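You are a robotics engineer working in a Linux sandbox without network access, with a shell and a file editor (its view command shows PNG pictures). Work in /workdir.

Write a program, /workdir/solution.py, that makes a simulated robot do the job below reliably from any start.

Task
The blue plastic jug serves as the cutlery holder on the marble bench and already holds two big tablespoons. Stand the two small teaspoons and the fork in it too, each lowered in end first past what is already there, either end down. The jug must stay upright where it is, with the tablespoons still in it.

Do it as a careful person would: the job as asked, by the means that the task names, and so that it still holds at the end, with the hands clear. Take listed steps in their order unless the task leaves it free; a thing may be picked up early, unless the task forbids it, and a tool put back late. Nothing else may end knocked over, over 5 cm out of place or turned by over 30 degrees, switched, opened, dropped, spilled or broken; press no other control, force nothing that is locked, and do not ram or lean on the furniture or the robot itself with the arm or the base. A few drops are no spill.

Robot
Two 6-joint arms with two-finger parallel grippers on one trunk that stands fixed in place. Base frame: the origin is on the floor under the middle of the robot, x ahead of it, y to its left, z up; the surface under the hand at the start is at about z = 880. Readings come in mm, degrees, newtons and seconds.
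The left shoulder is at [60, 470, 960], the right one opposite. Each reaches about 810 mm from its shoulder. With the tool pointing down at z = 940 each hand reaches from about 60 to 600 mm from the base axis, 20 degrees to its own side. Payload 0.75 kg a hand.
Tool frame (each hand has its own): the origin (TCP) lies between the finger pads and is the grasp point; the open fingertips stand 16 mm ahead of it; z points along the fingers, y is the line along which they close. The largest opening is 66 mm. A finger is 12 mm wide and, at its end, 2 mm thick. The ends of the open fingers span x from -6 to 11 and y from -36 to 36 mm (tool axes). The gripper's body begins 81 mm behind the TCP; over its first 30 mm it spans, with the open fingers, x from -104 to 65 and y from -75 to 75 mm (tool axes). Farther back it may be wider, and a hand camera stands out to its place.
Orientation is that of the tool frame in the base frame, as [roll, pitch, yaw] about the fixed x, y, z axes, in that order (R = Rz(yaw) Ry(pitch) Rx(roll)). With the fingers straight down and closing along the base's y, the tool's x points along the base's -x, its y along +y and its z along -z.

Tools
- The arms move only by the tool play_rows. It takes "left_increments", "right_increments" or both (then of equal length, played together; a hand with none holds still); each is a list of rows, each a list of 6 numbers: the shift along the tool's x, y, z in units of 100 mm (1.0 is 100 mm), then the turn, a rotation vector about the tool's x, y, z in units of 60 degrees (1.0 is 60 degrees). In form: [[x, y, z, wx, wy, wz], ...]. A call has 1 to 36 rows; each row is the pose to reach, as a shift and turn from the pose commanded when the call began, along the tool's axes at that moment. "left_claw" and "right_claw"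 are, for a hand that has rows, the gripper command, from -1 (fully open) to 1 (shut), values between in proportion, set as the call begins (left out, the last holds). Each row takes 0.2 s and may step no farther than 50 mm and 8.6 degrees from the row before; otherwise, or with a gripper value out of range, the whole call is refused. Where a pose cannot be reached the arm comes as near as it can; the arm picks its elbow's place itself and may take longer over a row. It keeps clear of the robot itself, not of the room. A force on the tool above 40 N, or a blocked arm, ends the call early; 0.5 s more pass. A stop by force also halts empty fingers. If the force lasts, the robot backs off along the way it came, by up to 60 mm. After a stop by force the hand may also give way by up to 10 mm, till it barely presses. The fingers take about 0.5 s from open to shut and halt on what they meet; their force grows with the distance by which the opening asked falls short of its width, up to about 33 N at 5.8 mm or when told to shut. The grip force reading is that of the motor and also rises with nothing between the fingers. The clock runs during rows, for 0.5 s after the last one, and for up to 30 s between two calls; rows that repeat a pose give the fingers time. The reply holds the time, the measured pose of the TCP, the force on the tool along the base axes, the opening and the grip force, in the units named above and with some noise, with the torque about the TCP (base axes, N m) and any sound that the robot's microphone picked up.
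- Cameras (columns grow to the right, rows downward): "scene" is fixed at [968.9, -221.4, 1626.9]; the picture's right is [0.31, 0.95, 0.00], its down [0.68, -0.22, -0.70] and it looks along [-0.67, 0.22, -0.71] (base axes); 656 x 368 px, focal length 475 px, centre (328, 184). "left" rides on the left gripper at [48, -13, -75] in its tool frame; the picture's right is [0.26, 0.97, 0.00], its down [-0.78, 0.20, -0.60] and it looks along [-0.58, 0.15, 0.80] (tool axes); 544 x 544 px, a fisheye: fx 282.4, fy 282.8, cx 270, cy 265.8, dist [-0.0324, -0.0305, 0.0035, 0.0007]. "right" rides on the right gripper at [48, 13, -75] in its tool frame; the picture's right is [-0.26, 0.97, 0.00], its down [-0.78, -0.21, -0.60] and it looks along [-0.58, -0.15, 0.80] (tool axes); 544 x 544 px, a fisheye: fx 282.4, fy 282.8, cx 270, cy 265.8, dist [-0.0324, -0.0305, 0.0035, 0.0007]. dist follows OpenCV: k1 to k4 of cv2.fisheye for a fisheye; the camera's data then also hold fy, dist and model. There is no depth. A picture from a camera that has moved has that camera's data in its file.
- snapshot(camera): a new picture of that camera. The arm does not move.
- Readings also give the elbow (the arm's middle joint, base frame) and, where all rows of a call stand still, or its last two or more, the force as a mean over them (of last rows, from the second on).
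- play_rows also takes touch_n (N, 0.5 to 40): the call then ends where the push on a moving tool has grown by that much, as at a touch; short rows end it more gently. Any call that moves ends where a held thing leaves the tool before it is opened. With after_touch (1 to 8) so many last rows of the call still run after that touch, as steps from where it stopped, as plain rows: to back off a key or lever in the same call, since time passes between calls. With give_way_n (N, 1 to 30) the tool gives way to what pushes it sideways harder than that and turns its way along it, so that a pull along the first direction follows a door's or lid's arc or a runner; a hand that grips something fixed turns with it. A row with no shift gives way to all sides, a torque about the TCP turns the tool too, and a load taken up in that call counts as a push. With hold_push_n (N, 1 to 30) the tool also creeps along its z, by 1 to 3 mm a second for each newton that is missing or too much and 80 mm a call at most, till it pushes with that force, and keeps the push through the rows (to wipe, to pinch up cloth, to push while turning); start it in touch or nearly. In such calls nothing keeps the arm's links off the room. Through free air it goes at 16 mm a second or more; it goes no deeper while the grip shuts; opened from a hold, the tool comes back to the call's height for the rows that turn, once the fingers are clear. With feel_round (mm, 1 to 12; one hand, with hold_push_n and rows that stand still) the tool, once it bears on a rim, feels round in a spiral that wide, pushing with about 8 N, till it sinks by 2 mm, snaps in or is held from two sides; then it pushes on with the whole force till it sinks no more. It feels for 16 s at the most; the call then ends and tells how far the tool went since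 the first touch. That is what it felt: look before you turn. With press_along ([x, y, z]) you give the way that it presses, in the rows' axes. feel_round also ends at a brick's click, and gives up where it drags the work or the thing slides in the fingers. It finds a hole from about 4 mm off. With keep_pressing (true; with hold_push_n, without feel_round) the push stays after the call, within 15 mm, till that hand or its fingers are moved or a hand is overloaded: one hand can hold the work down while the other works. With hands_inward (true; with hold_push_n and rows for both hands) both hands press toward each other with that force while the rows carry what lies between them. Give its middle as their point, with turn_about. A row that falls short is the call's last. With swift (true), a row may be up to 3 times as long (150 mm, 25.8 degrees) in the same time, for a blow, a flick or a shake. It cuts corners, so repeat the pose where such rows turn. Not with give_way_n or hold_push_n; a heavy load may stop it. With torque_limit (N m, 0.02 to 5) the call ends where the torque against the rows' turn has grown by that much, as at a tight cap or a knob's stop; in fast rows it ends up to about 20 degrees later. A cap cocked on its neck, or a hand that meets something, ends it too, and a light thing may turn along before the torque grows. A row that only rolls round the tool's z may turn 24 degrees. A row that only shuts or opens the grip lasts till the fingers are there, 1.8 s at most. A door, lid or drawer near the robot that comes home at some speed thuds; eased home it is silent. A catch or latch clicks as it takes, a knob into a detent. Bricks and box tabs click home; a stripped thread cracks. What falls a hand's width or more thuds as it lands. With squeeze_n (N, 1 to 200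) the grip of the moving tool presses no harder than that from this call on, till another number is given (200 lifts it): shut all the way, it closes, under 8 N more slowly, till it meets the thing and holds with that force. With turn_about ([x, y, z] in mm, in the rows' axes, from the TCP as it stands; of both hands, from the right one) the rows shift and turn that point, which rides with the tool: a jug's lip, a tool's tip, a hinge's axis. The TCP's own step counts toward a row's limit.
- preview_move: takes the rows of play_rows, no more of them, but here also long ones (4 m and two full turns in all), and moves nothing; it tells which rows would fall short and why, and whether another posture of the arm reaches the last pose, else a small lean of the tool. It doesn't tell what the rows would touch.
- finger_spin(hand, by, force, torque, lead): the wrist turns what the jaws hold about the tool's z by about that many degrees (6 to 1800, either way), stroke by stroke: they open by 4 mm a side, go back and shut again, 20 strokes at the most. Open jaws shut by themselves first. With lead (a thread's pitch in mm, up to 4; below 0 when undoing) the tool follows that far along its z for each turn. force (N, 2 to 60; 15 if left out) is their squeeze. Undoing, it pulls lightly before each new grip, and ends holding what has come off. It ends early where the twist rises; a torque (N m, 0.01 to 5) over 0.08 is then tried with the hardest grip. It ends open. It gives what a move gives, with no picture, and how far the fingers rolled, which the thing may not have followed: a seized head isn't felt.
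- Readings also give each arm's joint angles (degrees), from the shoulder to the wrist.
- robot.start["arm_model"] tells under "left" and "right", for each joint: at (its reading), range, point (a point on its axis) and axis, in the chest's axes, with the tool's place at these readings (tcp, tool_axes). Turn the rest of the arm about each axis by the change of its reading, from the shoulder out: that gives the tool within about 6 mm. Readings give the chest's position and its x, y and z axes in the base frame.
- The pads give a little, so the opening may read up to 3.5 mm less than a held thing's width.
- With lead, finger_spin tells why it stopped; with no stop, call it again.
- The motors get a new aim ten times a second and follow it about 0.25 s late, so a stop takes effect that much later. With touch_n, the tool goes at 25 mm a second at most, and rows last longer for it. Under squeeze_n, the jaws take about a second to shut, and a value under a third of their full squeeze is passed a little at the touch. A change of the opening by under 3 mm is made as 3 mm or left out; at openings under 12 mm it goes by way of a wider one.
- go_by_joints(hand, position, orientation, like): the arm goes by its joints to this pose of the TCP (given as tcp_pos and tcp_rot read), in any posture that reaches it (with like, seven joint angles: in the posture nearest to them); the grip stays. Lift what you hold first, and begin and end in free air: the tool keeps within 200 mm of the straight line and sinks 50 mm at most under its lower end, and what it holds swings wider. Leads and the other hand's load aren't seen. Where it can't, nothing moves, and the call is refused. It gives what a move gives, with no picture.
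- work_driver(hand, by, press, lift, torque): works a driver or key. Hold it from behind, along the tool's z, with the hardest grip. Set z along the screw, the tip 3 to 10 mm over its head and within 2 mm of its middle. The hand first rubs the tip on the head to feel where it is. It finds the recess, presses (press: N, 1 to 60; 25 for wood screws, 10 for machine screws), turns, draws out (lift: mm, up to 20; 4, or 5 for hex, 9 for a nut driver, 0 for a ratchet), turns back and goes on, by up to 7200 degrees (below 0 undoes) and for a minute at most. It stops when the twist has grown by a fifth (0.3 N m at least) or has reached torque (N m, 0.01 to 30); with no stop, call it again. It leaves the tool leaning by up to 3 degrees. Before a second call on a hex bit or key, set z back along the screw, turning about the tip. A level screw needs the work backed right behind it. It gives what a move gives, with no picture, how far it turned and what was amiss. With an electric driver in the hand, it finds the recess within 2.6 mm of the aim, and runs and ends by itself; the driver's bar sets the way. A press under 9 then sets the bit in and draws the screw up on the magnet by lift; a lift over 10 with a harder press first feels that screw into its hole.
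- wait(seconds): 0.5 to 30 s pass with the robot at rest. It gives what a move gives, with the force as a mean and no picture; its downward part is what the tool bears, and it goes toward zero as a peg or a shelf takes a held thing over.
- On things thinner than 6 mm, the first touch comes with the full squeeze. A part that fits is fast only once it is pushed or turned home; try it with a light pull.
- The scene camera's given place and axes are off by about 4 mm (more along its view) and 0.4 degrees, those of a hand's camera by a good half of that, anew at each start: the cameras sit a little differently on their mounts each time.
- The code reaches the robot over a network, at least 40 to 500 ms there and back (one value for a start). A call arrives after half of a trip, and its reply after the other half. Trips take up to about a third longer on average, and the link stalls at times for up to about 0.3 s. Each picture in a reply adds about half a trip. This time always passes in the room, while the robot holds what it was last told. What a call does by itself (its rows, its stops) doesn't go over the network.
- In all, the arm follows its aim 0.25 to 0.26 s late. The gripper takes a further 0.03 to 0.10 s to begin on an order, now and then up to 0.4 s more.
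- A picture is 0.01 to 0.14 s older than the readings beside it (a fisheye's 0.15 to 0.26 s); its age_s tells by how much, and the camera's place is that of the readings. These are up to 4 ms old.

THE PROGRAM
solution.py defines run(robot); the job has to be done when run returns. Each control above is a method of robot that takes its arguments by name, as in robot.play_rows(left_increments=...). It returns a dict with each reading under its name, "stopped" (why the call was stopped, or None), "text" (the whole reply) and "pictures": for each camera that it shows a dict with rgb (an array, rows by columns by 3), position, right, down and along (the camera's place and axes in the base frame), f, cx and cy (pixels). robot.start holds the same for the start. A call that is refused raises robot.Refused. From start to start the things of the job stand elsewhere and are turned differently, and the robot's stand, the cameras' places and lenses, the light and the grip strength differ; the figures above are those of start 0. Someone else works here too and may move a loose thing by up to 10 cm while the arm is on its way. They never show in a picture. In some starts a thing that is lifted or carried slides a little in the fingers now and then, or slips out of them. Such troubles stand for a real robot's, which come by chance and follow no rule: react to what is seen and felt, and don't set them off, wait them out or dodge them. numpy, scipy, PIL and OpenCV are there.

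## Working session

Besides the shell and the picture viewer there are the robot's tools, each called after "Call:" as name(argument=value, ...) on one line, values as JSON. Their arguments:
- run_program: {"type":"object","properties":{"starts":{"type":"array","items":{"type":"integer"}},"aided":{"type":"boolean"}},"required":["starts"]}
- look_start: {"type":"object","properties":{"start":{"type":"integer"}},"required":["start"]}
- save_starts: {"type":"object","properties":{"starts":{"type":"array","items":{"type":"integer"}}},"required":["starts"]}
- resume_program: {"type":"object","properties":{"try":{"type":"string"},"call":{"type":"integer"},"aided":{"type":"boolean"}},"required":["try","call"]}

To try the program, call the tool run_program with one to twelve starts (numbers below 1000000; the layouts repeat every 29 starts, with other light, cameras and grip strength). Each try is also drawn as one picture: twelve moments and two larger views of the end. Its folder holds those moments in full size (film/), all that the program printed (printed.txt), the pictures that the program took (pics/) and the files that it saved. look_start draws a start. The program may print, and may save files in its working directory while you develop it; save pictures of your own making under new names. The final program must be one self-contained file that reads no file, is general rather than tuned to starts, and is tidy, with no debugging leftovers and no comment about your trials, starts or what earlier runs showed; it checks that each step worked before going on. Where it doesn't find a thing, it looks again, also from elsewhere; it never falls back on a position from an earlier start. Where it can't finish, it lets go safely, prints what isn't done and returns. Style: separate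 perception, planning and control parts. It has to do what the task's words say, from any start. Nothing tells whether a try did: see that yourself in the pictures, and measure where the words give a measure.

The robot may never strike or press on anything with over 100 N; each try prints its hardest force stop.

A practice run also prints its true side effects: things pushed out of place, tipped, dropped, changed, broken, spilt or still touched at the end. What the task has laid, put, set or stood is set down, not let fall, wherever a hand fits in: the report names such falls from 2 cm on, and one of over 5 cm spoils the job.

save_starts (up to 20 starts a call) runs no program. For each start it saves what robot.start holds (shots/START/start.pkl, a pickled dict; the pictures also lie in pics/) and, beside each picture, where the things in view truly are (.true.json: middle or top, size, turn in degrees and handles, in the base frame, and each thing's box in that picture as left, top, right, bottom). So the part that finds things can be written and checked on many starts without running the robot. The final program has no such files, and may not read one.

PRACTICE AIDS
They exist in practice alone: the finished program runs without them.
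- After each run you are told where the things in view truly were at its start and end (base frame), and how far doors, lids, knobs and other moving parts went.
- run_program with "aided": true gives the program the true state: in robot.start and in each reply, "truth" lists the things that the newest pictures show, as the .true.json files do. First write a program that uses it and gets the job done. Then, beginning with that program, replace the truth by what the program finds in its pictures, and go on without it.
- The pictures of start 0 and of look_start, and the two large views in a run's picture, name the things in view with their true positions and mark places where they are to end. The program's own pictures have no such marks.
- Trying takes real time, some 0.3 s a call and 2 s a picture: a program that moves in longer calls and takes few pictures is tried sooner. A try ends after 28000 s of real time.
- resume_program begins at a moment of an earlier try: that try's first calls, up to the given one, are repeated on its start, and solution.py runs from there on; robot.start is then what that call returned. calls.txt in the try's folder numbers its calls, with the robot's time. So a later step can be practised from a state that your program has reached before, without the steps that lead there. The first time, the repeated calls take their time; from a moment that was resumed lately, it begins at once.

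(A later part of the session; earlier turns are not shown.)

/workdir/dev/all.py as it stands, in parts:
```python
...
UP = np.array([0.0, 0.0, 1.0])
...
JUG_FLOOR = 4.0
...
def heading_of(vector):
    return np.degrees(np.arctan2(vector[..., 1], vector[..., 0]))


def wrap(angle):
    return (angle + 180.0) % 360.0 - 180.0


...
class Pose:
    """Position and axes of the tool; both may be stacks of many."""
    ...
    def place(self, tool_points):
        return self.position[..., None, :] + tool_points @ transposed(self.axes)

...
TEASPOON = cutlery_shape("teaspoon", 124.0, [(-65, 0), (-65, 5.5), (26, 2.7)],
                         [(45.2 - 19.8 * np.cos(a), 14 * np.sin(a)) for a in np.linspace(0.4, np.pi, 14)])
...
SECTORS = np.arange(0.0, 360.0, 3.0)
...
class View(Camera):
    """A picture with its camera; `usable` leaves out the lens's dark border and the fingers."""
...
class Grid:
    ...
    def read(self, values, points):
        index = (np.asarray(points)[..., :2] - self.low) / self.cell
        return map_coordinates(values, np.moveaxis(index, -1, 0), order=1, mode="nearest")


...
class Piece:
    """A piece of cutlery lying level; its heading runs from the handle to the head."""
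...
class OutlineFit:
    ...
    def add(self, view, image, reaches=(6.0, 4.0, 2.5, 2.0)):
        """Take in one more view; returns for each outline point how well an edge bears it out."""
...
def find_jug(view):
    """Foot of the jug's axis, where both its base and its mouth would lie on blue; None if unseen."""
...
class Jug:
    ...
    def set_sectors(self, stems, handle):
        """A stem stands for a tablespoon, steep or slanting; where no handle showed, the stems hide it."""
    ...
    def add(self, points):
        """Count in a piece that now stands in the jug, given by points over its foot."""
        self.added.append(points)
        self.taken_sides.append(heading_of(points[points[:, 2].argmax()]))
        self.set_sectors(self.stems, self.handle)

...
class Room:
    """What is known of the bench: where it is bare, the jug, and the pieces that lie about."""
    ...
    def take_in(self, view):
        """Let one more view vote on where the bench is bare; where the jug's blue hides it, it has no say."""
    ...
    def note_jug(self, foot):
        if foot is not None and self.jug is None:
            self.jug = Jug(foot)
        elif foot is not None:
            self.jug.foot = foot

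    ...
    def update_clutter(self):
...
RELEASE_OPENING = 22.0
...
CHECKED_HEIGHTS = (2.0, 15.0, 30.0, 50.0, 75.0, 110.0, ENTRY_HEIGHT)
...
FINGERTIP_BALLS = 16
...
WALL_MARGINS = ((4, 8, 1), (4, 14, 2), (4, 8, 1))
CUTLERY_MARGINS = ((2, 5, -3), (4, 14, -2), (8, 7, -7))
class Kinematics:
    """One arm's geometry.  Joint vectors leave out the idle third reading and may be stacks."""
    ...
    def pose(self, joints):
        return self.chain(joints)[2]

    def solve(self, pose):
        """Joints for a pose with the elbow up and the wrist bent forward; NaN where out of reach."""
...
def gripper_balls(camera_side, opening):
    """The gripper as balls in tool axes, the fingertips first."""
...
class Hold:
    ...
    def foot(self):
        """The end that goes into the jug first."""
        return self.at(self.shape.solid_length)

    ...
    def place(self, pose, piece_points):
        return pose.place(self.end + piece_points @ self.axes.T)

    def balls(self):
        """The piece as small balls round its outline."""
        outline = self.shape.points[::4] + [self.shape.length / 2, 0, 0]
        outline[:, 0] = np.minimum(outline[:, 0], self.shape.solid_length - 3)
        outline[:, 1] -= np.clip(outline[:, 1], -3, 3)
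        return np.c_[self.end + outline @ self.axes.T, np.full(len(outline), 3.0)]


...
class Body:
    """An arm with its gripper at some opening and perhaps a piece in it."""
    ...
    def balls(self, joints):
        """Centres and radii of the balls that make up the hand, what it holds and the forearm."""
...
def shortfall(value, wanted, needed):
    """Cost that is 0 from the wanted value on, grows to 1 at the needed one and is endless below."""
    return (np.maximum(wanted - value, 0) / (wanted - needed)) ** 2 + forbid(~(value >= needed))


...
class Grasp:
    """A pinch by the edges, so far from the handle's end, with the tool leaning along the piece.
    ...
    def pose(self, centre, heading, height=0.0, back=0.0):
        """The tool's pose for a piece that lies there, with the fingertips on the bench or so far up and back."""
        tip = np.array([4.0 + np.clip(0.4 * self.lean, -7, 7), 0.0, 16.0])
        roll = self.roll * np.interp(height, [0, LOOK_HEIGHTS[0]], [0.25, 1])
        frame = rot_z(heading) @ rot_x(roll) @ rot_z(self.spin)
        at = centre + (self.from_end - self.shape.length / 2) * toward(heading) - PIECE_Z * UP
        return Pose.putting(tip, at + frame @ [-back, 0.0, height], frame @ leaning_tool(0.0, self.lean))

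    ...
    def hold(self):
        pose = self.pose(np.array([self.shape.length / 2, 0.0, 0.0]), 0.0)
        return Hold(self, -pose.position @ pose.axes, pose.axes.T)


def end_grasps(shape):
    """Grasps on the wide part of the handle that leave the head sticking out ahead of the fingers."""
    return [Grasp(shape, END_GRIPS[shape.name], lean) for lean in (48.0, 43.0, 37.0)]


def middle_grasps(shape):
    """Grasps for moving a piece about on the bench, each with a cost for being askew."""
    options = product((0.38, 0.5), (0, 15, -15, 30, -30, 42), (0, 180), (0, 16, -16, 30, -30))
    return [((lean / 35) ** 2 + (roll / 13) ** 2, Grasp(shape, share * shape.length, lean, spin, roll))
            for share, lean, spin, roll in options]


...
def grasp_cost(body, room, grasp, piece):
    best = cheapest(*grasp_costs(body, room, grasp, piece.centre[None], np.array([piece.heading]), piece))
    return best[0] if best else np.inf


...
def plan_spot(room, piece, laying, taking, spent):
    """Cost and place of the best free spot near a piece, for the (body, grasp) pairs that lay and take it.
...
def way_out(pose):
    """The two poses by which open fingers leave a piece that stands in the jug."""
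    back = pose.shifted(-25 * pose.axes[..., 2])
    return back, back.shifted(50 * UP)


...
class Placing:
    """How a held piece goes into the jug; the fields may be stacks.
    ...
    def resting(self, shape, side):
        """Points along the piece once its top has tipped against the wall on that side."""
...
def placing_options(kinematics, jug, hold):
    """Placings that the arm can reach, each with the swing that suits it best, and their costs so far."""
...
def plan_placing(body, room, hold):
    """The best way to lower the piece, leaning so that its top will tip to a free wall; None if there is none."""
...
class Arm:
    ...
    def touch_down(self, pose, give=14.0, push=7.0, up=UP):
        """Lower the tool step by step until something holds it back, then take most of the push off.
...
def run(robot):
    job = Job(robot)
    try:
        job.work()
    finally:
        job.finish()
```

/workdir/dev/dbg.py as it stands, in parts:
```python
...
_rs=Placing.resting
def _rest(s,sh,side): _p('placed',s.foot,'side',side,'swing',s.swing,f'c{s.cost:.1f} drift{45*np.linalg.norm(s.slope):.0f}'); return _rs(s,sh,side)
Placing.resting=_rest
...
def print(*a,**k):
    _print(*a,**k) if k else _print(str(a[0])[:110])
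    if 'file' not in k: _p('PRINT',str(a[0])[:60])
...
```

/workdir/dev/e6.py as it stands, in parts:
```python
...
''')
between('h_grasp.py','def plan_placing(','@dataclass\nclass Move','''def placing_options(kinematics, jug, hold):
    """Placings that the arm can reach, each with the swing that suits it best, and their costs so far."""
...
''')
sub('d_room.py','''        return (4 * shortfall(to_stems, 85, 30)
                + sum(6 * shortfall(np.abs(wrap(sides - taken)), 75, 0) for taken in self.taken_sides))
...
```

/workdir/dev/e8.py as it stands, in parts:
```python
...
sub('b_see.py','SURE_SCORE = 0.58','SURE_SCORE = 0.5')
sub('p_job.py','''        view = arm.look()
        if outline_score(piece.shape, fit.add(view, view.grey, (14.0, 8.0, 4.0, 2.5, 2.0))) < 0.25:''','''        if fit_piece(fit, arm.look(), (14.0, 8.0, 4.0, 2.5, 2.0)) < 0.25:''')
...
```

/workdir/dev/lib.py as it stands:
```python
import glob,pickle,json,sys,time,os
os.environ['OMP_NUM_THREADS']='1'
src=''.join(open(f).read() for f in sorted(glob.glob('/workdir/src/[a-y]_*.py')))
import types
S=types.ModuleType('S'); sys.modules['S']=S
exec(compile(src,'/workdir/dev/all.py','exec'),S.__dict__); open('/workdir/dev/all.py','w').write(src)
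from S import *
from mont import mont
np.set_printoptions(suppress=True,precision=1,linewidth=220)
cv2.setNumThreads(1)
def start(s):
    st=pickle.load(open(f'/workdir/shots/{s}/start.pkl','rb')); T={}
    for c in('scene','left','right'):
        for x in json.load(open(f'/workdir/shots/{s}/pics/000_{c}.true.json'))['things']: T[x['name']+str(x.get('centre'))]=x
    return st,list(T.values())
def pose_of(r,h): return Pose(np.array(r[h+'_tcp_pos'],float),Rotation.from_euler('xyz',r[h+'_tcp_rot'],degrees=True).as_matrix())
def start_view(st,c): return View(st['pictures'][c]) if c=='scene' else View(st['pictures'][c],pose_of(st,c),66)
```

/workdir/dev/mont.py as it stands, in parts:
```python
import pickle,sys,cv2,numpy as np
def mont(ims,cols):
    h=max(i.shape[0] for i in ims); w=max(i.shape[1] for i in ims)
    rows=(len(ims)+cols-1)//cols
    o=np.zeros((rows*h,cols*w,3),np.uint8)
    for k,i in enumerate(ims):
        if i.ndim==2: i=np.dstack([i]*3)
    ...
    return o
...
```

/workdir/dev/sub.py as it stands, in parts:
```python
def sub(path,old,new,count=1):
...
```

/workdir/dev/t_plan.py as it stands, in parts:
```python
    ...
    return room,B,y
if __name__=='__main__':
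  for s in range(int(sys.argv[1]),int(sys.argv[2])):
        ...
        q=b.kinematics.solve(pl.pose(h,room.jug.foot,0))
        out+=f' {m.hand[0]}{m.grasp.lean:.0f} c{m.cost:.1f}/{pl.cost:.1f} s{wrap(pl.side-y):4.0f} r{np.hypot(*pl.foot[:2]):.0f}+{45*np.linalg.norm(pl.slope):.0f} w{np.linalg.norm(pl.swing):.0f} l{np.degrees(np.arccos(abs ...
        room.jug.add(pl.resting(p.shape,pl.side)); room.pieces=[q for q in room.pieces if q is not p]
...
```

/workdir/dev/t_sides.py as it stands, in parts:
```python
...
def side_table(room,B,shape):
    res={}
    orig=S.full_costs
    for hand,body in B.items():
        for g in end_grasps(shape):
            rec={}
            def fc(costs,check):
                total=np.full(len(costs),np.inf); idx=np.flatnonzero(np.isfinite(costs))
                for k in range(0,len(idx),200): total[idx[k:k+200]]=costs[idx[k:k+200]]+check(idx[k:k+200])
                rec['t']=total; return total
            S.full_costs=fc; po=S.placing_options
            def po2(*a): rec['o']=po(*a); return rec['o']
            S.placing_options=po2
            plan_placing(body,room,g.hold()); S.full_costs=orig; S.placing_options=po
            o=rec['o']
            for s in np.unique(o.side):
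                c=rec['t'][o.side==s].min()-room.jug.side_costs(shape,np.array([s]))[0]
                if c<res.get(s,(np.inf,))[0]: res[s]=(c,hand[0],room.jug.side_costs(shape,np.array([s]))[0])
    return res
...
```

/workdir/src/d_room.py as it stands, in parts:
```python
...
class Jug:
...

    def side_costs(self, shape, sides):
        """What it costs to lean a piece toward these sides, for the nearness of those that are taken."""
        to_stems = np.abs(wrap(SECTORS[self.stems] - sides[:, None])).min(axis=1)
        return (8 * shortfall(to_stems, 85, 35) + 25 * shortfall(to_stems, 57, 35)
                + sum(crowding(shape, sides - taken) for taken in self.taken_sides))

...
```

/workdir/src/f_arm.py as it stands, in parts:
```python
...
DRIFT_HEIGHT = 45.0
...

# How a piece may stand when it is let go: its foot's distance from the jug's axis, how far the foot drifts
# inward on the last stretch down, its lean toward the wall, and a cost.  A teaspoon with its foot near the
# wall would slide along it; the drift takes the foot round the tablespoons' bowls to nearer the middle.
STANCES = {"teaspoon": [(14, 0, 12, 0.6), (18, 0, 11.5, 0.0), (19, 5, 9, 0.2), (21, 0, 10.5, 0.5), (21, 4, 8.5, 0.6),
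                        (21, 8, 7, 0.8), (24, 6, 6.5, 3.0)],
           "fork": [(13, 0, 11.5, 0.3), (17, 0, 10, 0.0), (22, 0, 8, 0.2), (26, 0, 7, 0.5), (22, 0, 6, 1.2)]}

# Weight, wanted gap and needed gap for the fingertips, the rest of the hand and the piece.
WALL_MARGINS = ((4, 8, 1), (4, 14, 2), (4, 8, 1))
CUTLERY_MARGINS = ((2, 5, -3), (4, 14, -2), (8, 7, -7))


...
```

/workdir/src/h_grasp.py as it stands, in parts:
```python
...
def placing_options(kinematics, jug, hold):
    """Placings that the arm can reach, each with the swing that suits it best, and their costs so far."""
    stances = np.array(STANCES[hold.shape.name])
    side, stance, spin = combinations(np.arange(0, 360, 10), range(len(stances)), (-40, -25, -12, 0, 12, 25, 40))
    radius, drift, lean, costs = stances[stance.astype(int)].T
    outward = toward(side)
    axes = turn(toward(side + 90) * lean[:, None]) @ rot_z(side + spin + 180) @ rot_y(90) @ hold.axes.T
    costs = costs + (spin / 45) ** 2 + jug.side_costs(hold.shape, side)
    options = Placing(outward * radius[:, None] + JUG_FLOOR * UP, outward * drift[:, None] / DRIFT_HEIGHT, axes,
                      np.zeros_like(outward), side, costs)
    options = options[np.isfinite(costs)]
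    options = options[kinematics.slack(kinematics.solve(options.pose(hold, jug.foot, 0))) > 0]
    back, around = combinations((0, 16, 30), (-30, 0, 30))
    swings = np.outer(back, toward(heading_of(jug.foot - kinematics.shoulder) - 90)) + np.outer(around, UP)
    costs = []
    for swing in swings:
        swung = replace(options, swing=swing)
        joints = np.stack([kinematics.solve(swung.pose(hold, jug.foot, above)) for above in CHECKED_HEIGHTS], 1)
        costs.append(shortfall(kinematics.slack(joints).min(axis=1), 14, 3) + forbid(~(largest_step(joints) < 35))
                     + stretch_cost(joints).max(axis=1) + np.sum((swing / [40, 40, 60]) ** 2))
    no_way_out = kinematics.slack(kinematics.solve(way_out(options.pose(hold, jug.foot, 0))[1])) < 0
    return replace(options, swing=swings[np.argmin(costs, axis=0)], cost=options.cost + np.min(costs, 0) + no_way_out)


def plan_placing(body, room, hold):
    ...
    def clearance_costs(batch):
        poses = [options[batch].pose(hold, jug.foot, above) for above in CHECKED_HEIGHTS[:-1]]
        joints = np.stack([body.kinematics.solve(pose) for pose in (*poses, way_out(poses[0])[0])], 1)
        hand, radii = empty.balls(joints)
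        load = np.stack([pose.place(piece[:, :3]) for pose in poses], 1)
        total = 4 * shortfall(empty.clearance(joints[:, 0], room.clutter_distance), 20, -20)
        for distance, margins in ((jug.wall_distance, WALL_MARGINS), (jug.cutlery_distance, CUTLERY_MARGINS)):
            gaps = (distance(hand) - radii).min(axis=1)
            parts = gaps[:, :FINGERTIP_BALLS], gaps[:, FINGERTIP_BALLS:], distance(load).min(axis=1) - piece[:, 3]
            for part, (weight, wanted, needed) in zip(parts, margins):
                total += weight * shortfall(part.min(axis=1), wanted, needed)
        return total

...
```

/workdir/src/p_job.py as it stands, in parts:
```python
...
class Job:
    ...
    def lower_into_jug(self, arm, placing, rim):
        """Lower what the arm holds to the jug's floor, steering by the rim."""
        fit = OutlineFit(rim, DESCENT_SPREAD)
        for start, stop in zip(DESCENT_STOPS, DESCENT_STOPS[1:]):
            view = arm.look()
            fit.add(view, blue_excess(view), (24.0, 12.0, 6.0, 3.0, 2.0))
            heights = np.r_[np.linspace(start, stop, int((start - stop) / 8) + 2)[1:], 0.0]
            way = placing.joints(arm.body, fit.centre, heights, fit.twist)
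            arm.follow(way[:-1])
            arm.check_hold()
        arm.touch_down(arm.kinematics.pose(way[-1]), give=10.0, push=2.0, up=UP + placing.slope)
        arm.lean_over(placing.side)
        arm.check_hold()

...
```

View /workdir/dev/m.png

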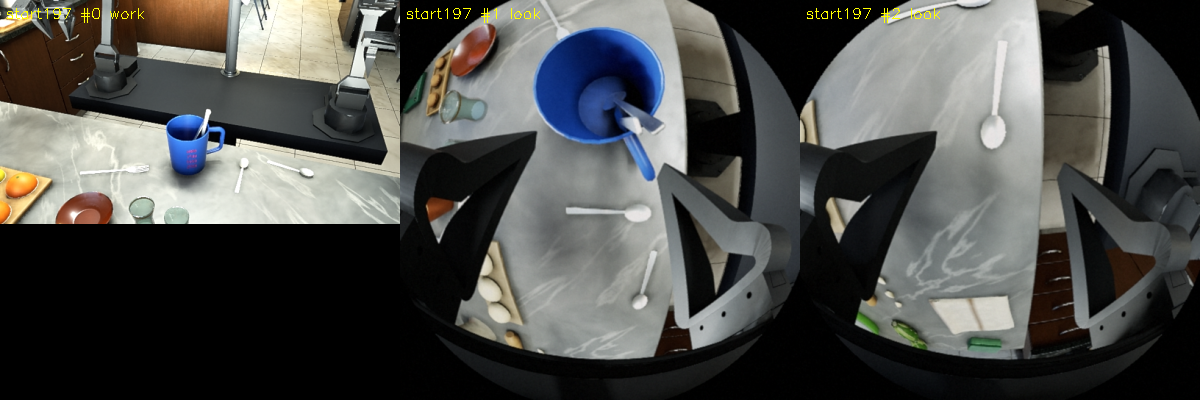

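```bash
cd /workdir/dev; cat > t_state.py <<'E'
from lib import *
from t_plan import start
def rebuild(run,upto,stems,handle):
    log=pickle.load(open(f'/workdir/runs/{run}/log.pkl','rb')); room=Room()
    for i,l in enumerate(log[:upto+1]):
        if l['cam']=='scene':
            v=View(l['pic']); room.note_jug(find_jug(v)); room.take_in(v)
        elif l['tag']=='look' and l['width']>60: room.take_in(View(l['pic'],Pose(*l['pose']),l['width']))
    inside=lambda a,b:(wrap(SECTORS-a)>=0)&(wrap(SECTORS-b)<=0)
    room.jug.set_sectors(inside(*stems),inside(*handle))
    st,_=start(int(run.split('start')[1])%29)
    B={h:Body(Kinematics(st,h),np.array([48,13*(1 if h=='right' else -1),-75.])) for h in('left','right')}
    return room,B
def explain(room,B,piece):
    pl={(h,g):plan_placing(b,room,g.hold()) for h,b in B.items() for g in end_grasps(piece.shape)}
    for (h,g),p in pl.items():
        if p is None: print(h,g.lean,'none'); continue
        line=f'{h} {g.lean} place c{p.cost:.1f} s{p.side} direct {grasp_cost(B[h],room,g,piece):.1f}'
        for hand,body in B.items():
            takes=sorted(((c+grasp_cost(body,room,m,piece),m) for c,m in middle_grasps(piece.shape)),key=lambda t:t[0])
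            best=[]
            for k,(c,m) in enumerate(takes):
                if np.isfinite(c) and (s:=plan_spot(room,piece,(body,m),(B[h],g),[piece])): best.append((round(c+s[0],1),k,round(c,1),m.lean,m.spin,m.roll,s[1].centre[:2].tolist(),s[1].heading))
            line+=f' | by {hand[0]}: {min(best) if best else None}'
        print(line.replace('np.float64',''))
if __name__=='__main__':
    room,B=rebuild('038_start197',25,(120,144),(117,120)); room.note_jug(np.array([452,7,880.]))
    p=Piece(TEASPOON,np.array([461,159,884.]),-177); room.pieces=[p]; room.update_clutter()
    room.jug.add(Placing(np.array([16.1,-13.5,4]),0,0,0,320,0).resting(TEASPOON,320))
    print(room.front_edge); explain(room,B,p)
    im=np.dstack([(room.votes>0.3)*200,(room.to_clutter>35)*200,(room.votes>0)*100]).astype(np.uint8); cv2.imwrite('m.png',cv2.resize(im[::-1,::-1],None,fx=2,fy=2))
E
time python3 t_state.py
```

```text
350.0
left 48.0 place c24.3 s280.0 direct inf | by l: ((0.8), 0, (0.5), 0, 180, 0, [470.0, 190.0], (270.0)) | by r: None
left 43.0 none
left 37.0 none
right 48.0 place c6.4 s40.0 direct inf | by l: None | by r: None
right 43.0 place c6.5 s40.0 direct inf | by l: None | by r: None
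right 37.0 place c8.4 s40.0 direct inf | by l: None | by r: None
real	0m7.734s
user	0m7.580s
sys	0m0.128s
```

View /workdir/dev/m.png

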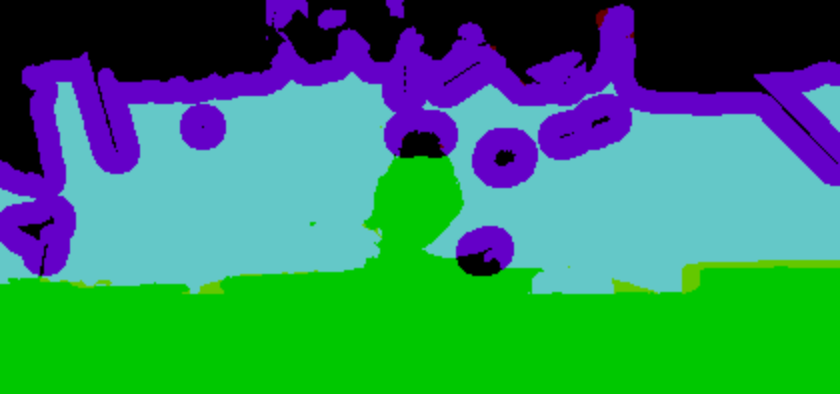

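```bash
cd /workdir/dev; cat > t_brk.py <<'E'
from t_state import *
def breakdown(body,room,hold,top=40):
    jug=room.jug; o=placing_options(body.kinematics,jug,hold); o=o[np.isfinite(o.cost)]
    empty,piece=replace(body,opening=RELEASE_OPENING,hold=None),hold.balls()
    poses=[o.pose(hold,jug.foot,a) for a in CHECKED_HEIGHTS[:-1]]
    J=np.stack([body.kinematics.solve(p) for p in (*poses,way_out(poses[0])[0])],1); hand,radii=empty.balls(J)
    load=np.stack([p.place(piece[:,:3]) for p in poses],1); G=[];C=[];who=[]
    for dist,M in((jug.wall_distance,WALL_MARGINS),(jug.cutlery_distance,CUTLERY_MARGINS)):
        g=(dist(hand)-radii).min(axis=1); who.append(g[:,FINGERTIP_BALLS:].argmin(1)+FINGERTIP_BALLS)
        for part,(w,a,b) in zip((g[:,:FINGERTIP_BALLS],g[:,FINGERTIP_BALLS:],dist(load).min(axis=1)-piece[:,3]),M):
            G.append(part.min(1)); C.append(w*(np.maximum(a-G[-1],0)/(a-b))**2+5*(G[-1]<b))
    G=np.array(G).T; tot=o.cost+np.sum(C,0); balls=gripper_balls(np.sign(body.camera[1]),22)
    for s in np.unique(o.side):
        k=np.flatnonzero(o.side==s); k=k[tot[k].argmin()]
        az=heading_of(o.axes[k][:,2])
        if tot[k]<top: print(f' s{s:.0f} tot{tot[k]:.1f} pre{o.cost[k]:.1f} r{np.hypot(*o.foot[k][:2]):.0f}+{45*np.linalg.norm(o.slope[k]):.0f} az{wrap(az-s):.0f} wall',G[k,:3].round().astype(int),'cut',G[k,3:].round().astype(int),'ball',balls[min(who[1][k],len(balls)-1)].round().astype(int),'E',J[k,:,2].min().round())
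if __name__=='__main__':
    room,B=rebuild('038_start197',2,(120,144),(117,120)); room.note_jug(np.array([452,5,880.]))
    for g in end_grasps(TEASPOON)[:2]+[Grasp(TEASPOON,19.,54.)]: print(g.lean); breakdown(B['left'],room,g.hold())
E
python3 t_brk.py
```

```text
48.0
 s0 tot21.1 pre5.0 r21+0 az-15 wall [5 8 8] cut [31 -8  1] ball [-17 -32 -62  14] E 33.0
 s10 tot26.7 pre1.3 r21+4 az-30 wall [ 6  1 12] cut [ 24 -10   1] ball [-17 -32 -62  14] E 47.0
 s20 tot32.0 pre1.9 r21+8 az-29 wall [ 8  0 10] cut [ 16 -15   0] ball [-17 -32 -62  14] E 44.0
 s30 tot35.2 pre3.8 r21+8 az-29 wall [ 8  0 10] cut [ 12 -16   0] ball [-17 -32 -62  14] E 37.0
 s40 tot39.9 pre1.9 r21+8 az-46 wall [ 5 -6  8] cut [  6 -13  -3] ball [-17 -32 -62  14] E 51.0
 s230 tot35.3 pre3.9 r21+8 az29 wall [ 8  0 10] cut [ 10 -16   0] ball [-14  32 -72  14] E 37.0
 s240 tot32.7 pre1.9 r21+4 az30 wall [ 6  1 12] cut [ 15 -16   0] ball [-14  32 -72  14] E 43.0
 s250 tot26.5 pre8.5 r21+4 az15 wall [ 8  6 12] cut [ 21 -11   1] ball [-17  32 -62  14] E 29.0
 s260 tot20.7 pre5.1 r21+0 az15 wall [5 8 8] cut [28 -8  2] ball [-17  32 -62  14] E 33.0
 s270 tot19.1 pre1.8 r21+4 az15 wall [ 8  6 12] cut [ 28 -11   2] ball [-34  11 -96  12] E 42.0
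 s280 tot15.4 pre4.2 r21+4 az-0 wall [11 13 12] cut [31 -5  3] ball [-17  32 -62  14] E 35.0
 s290 tot17.3 pre2.2 r21+4 az-0 wall [11 13 12] cut [ 34 -11   3] ball [-34  11 -96  12] E 40.0
 s300 tot13.5 pre7.7 r21+0 az-15 wall [5 8 8] cut [40  0  3] ball [-50  11 -96  12] E 29.0
 s310 tot18.4 pre2.0 r21+4 az15 wall [ 8  6 12] cut [ 38 -11   4] ball [-34 -11 -96  12] E 42.0
 s320 tot16.7 pre1.9 r21+4 az0 wall [11 13 12] cut [ 39 -11   4] ball [-34 -11 -96  12] E 43.0
 s330 tot16.3 pre10.7 r21+4 az15 wall [ 8  6 12] cut [35  0  3] ball [-17 -32 -62  14] E 26.0
 s340 tot17.1 pre4.1 r21+4 az0 wall [11 13 12] cut [33 -8  3] ball [-34 -11 -96  12] E 35.0
 s350 tot18.6 pre2.8 r21+0 az-15 wall [5 8 8] cut [35 -9  2] ball [-34 -11 -96  12] E 38.0
43.0
 s0 tot23.8 pre1.2 r21+0 az-15 wall [5 3 8] cut [ 27 -14   1] ball [-17 -32 -62  14] E 45.0
 s10 tot25.9 pre3.0 r21+0 az-15 wall [5 3 8] cut [ 23 -13  -1] ball [-17 -32 -62  14] E 38.0
 s20 tot35.8 pre12.7 r21+0 az-15 wall [5 3 8] cut [ 19 -12  -2] ball [-17 -32 -62  14] E 25.0
 s30 tot37.9 pre1.4 r19+5 az-29 wall [ 7 -4 12] cut [ 10 -16  -2] ball [-17 -32 -62  14] E 44.0
 s230 tot38.0 pre1.8 r21+4 az29 wall [ 6 -5 12] cut [  8 -16  -1] ball [-14  32 -72  14] E 44.0
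 s240 tot35.5 pre9.0 r24+6 az13 wall [ 8  0 11] cut [ 15 -12   3] ball [-17  32 -62  14] E 31.0
 s250 tot24.9 pre3.1 r21+0 az15 wall [5 3 8] cut [ 20 -12   1] ball [-17  32 -62  14] E 37.0
 s260 tot22.9 pre1.3 r21+0 az15 wall [5 3 8] cut [ 24 -13   2] ball [-17  32 -62  14] E 45.0
 s270 tot16.8 pre3.9 r21+0 az0 wall [ 7 11  8] cut [29 -6  2] ball [-10  37 -95  16] E 35.0
 s280 tot13.7 pre1.5 r21+0 az-0 wall [ 7 11  8] cut [32 -6  3] ball [-17  32 -62  14] E 43.0
 s290 tot16.7 pre0.9 r21+0 az-0 wall [ 7 11  8] cut [ 35 -11   3] ball [-34  11 -96  12] E 48.0
 s300 tot15.3 pre1.4 r21+0 az-15 wall [5 3 8] cut [36 -2  3] ball [-34  11 -96  12] E 44.0
 s310 tot20.1 pre0.5 r18+0 az15 wall [6 3 9] cut [ 38 -11   1] ball [-34 -11 -96  12] E 48.0
 s320 tot16.4 pre1.0 r21+0 az0 wall [ 7 11  8] cut [ 39 -11   4] ball [-34 -11 -96  12] E 50.0
 s330 tot16.2 pre0.9 r21+0 az0 wall [ 7 11  8] cut [ 36 -11   4] ball [-34 -11 -96  12] E 48.0
 s340 tot15.0 pre1.5 r21+0 az0 wall [ 7 11  8] cut [33 -8  3] ball [-34 -11 -96  12] E 43.0
 s350 tot17.4 pre3.8 r21+0 az0 wall [ 7 11  8] cut [31 -6  0] ball [-10 -37 -95  16] E 36.0
54.0
 s0 tot17.3 pre3.5 r21+8 az-30 wall [ 7  5 10] cut [31 -5  2] ball [-34   0 -96  12] E 38.0
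 s10 tot19.3 pre4.3 r21+8 az-30 wall [ 7  5 10] cut [25 -7  1] ball [-17 -32 -62  14] E 36.0
 s20 tot26.8 pre7.1 r21+8 az-30 wall [ 7  5 10] cut [ 20 -12   0] ball [-18 -31 -49  13] E 31.0
 s30 tot28.8 pre2.3 r14+0 az-54 wall [ 1 -3 11] cut [20 -2 -5] ball [-34   0 -96  12] E 43.0
 s40 tot37.3 pre2.9 r21+8 az-47 wall [ 4 -1  8] cut [ 10 -15  -3] ball [-17 -32 -62  14] E 42.0
 s220 tot37.3 pre3.1 r21+8 az47 wall [ 4 -1  8] cut [  7 -15  -3] ball [-17  32 -62  14] E 42.0
 s230 tot33.1 pre2.2 r21+8 az47 wall [ 4 -1  8] cut [ 13 -11  -3] ball [-18  31 -49  13] E 45.0
 s240 tot27.2 pre7.2 r21+8 az30 wall [ 7  5 10] cut [ 17 -12   0] ball [-17  32 -62  14] E 31.0
 s250 tot20.7 pre5.3 r21+4 az31 wall [ 6  5 12] cut [25 -6  1] ball [-17  32 -62  14] E 33.0
 s260 tot17.8 pre3.5 r21+8 az30 wall [ 7  5 10] cut [28 -5  1] ball [-34   0 -96  12] E 38.0
 s270 tot17.5 pre3.5 r21+8 az30 wall [ 7  5 10] cut [33 -5  2] ball [-34   0 -96  12] E 38.0
 s280 tot19.9 pre7.4 r21+8 az15 wall [10 11 12] cut [34 -7  3] ball [-50   0 -96  12] E 30.0
 s290 tot20.5 pre7.8 r21+8 az15 wall [10 11 12] cut [38 -7  4] ball [-50   0 -96  12] E 31.0
 s300 tot23.7 pre11.0 r21+8 az-0 wall [12 16 14] cut [38 -8  4] ball [-50   0 -96  12] E 26.0
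 s310 tot26.7 pre13.4 r24+6 az14 wall [ 8 11 11] cut [41 -9  7] ball [-50 -11 -96  12] E 26.0
 s320 tot21.2 pre16.1 r24+6 az-30 wall [6 5 9] cut [39  1  5] ball [-34  11 -96  12] E 24.0
 s330 tot28.7 pre15.6 r24+6 az0 wall [11 17 13] cut [39 -9  7] ball [-50 -11 -96  12] E 24.0
 s340 tot19.9 pre7.4 r21+8 az-15 wall [10 11 12] cut [37 -7  4] ball [-50   0 -96  12] E 30.0
 s350 tot17.4 pre3.6 r21+8 az-30 wall [ 7  5 10] cut [37 -6  2] ball [-34   0 -96  12] E 38.0
```

```bash
cd /workdir/dev; python3 - <<'E'
import sys; sys.path.insert(0,'/workdir/dev')
from sub import *
s=open('/workdir/src/f_arm.py').read()
a=s.index("# How a piece may stand"); b=s.index("# Weight, wanted gap")
s=s[:a]+'''# How a piece may stand when it is let go: its foot's distance from the jug's axis, how far the foot drifts
# inward on the last stretch down, its lean toward the wall, how far short of the floor it stops, and a cost.
# A teaspoon with its foot near the wall would slide along it; the drift takes the foot round the tablespoons'
# bowls to nearer the middle.  It stops short only where the hand does not fit in any deeper.
STANCES = {"teaspoon": [(14, 0, 12, 0, 0.6), (18, 0, 11.5, 0, 0.0), (19, 5, 9, 0, 0.2), (21, 0, 10.5, 0, 0.5),
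                        (21, 4, 8.5, 0, 0.6), (21, 8, 7, 0, 0.8), (24, 6, 6.5, 0, 3.0),
                        (18, 0, 11.5, 10, 4.0), (21, 0, 10.5, 10, 4.5), (21, 6, 8, 10, 4.5)],
           "fork": [(13, 0, 11.5, 0, 0.3), (17, 0, 10, 0, 0.0), (22, 0, 8, 0, 0.2), (26, 0, 7, 0, 0.5),
                    (22, 0, 6, 0, 1.2)]}

'''+s[b:]
open('/workdir/src/f_arm.py','w').write(s)
sub('h_grasp.py',"radius, drift, lean, costs = stances","radius, drift, lean, short, costs = stances")
sub('h_grasp.py','''    costs = costs + (spin / 45) ** 2 + jug.side_costs(hold.shape, side)
    options = Placing(outward * radius[:, None] + JUG_FLOOR * UP, outward * drift[:, None] / DRIFT_HEIGHT, axes,
                      np.zeros_like(outward), side, costs)
''','''    costs = costs + (spin / 45) ** 2 + jug.side_costs(hold.shape, side, radius + drift / 2)
    options = Placing(outward * radius[:, None] + np.outer(JUG_FLOOR + short, UP),
                      outward * drift[:, None] / DRIFT_HEIGHT, axes, np.zeros_like(outward), side, costs)
''')
sub('d_room.py','''    def side_costs(self, shape, sides):
        """What it costs to lean a piece toward these sides, for the nearness of those that are taken."""
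        to_stems = np.abs(wrap(SECTORS[self.stems] - sides[:, None])).min(axis=1)
''','''    def side_costs(self, shape, sides, radii):
        """What it costs to lean a piece toward these sides, for the nearness of those that are taken.

        The tablespoons' bowls lie near the middle, so a foot at a smaller radius counts as nearer to them.
        """
        to_stems = np.abs(wrap(SECTORS[self.stems] - sides[:, None])).min(axis=1) + 3 * (radii - 22)
''')
sub('p_job.py',"        arm.touch_down(arm.kinematics.pose(way[-1]), give=10.0, push=2.0, up=UP + placing.slope)\n",
"        give = 10.0 - (placing.foot[2] - JUG_FLOOR)\n        arm.touch_down(arm.kinematics.pose(way[-1]), give, push=2.0, up=UP + placing.slope)\n")
E
sed -i 's/side_costs(shape,np.array(\[s\]))/side_costs(shape,np.array([s]),22)/g' t_sides.py
sed -i 's/{45\*np.linalg.norm(pl.slope):.0f} w/{45*np.linalg.norm(pl.slope):.0f}{"D" if pl.foot[2]>5 else ""} w/' t_plan.py
(python3 t_plan.py 0 15 > /tmp/p3a.txt 2>&1 & python3 t_plan.py 15 29 > /tmp/p3b.txt 2>&1; wait); f(){ cat $@ | sed -E 's/ w[0-9]+ l[0-9]+ g-?[0-9]+ E[0-9]+//g; s/ [0-9]+s$//; s/c[0-9.]+\///g; s/R\(([lr])[0-9.]+\)/R\1/g'; }; f /tmp/p3?.txt
```

```text
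 0 e287 | t l37 9.1 s  98 r21+4 | t l48 20.2 s 108 r21+8 | f Rr l43 9.6 s 158 r22+0
 1 e356 | t l48 8.7 s 167 r21+6D | t Rl l48 5.5 s 107 r21+8 | f l48 10.3 s-163 r22+0
 2 e269 | t Rl l48 7.0 s -90 r21+8 | t Rl l48 8.0 s-160 r18+0D | f Rr l48 6.4 s 150 r17+0
 3 e293 | t Rl l48 6.3 s-144 r18+0 | t l48 5.7 s -84 r21+8 | f l48 5.3 s 156 r17+0
 4 e242 | t l48 4.9 s 112 r21+8 | t Rl l48 8.6 s-178 r18+0D | f r48 5.9 s-118 r22+0
 5 e248 | t l48 5.2 s 105 r21+8 | t l48 4.8 s -75 r21+8 | f Rr l48 1.8 s-165 r22+0
 6 e290 | t l48 7.1 s-151 r21+0 | t Rl l48 4.8 s -81 r21+8 | f r37 7.7 s 109 r26+0
 7 e350 | t Rl l48 5.8 s 117 r21+4 | t Rl l48 8.9 s -73 r19+5 | f Rr r43 6.6 s 177 r26+0
 8 e296 | t Rl l48 6.0 s-151 r18+0 | t l48 5.1 s -81 r21+8 | f Rr r37 10.5 s -61 r26+0
 9 e350 | t l48 6.1 s 177 r21+0 | t Rl l48 5.5 s 107 r21+8 | f Rl l48 4.8 s-123 r26+0
10 e269 | t l48 6.4 s 174 r21+0 | t Rl l48 5.5 s 104 r21+8 | f r37 8.6 s-126 r26+0
11 e296 | t Rl l48 8.0 s 178 r21+6D | t Rl l48 5.4 s 108 r21+8 | f Rr l37 10.1 s  88 r26+0
12 e341 | t l48 6.0 s  98 r21+8 | t l48 5.7 s -82 r21+8 | f r37 8.9 s 158 r22+0
13 e293 | t l48 5.2 s 105 r21+4 | t l48 8.1 s 175 r21+6D | f Rr l48 10.0 s 135 r26+0
14 e257 | t r48 7.9 s-171 r21+6D | t Rl r48 6.9 s-101 r21+8 | f Rr r48 7.7 s 139 r22+0
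15 e308 | t l48 13.8 s  84 r21+6D | t l37 10.3 s -76 r21+4 | f Rr r43 3.1 s 144 r26+0
16 e266 | t l48 6.6 s-143 r21+0D | t Rl l48 5.3 s -83 r21+8 | f r37 2.7 s 107 r26+0
17 e251 | t l48 5.8 s 174 r21+0 | t l48 5.4 s 104 r21+8 | f r37 2.4 s -96 r26+0
18 e284 | t Rl l48 5.4 s -84 r21+8 | t l48 4.8 s 156 r21+0 | f Rr l43 3.7 s-144 r22+0
19 e356 | t Rl l48 6.4 s 167 r18+0 | t Rl l48 5.7 s 107 r21+8 | f Rr l48 8.0 s-143 r17+0
21 e248 | t Rl l48 5.0 s -77 r21+8 | t l48 6.6 s 153 r21+0 | f r48 7.1 s-127 r22+0
22 e302 | t l48 6.3 s 172 r18+0 | t Rl l48 5.6 s 102 r21+8 | f Rr r43 10.9 s-108 r22+0
23 e344 | t Rl l43 9.7 s 173 r21+0D | t Rl l48 11.7 s-127 r21+0 | f Rr r37 3.6 s -77 r26+0
24 e278 | t l48 5.4 s -84 r21+8 | t l48 6.7 s 156 r21+0 | f Rr l48 2.8 s-144 r26+0
25 e242 | t l48 8.7 s-165 r21+6D | t Rl l43 7.5 s 115 r21+4 | f Rr r37 8.6 s-115 r22+0
26 e272 | t l48 5.3 s 109 r21+8 | t l48 4.6 s -81 r21+8 | f Rr l48 2.0 s 169 r26+0
27 e296 | t Rl l48 6.4 s-146 r18+0 | t Rl l48 5.9 s -86 r21+8 | f Rr r37 2.5 s 104 r26+0
28 e251 | t l48 5.3 s 106 r21+8 | t Rl l48 8.9 s -74 r19+5 | f r43 3.4 s-174 r22+0
```

```bash
cd /workdir/dev; python3 - <<'E'
import sys; sys.path.insert(0,'/workdir/dev')
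from sub import *
sub('h_grasp.py','''                total += weight * shortfall(part.min(axis=1), wanted, needed)
''','''                gap = part.min(axis=1)
                total += weight * shortfall(np.maximum(gap, needed), wanted, needed)
                total += 80 * shortfall(gap, needed, needed - MODEL_ALLOWANCE)
''')
sub('f_arm.py','''# Weight, wanted gap and needed gap for the fingertips, the rest of the hand and the piece.
''','''# Weight, wanted gap and needed gap for the fingertips, the rest of the hand and the piece.  The models of the
# things are a little too large, so where nothing else will do a gap may fall short by that allowance.
MODEL_ALLOWANCE = 6.0
''')
sub('f_arm.py',"(18, 0, 11.5, 10, 4.0), (21, 0, 10.5, 10, 4.5), (21, 6, 8, 10, 4.5)]","(18, 0, 11.5, 10, 4.0), (21, 0, 10.5, 10, 4.5), (21, 6, 8, 10, 4.5)]")
E
sed -i "s/drift{45\*np.linalg.norm(s.slope):.0f}/drift{45*np.linalg.norm(s.slope):.0f}{\"D\" if s.foot[2]>5 else \"\"}/" dbg.py; sed -i "s/drift(\\\\d+)/drift(\\\\d+D?)/" t_lean.py; grep -n "drift" dbg.py t_lean.py | cut -c1-220; cd ..; dev/build.sh dev/dbg.py
```

```text
dbg.py:77:def _rest(s,sh,side): _p('placed',s.foot,'side',side,'swing',s.swing,f'c{s.cost:.1f} drift{45*np.linalg.norm(s.slope):.0f}{"D" if s.foot[2]>5 else ""}'); return _rs(s,sh,side)
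t_lean.py:13:            side=float(re.search(r'side (\S+)',l)[1]); dr=re.search(r'drift(\d+D?)',l)
1909 solution.py
```

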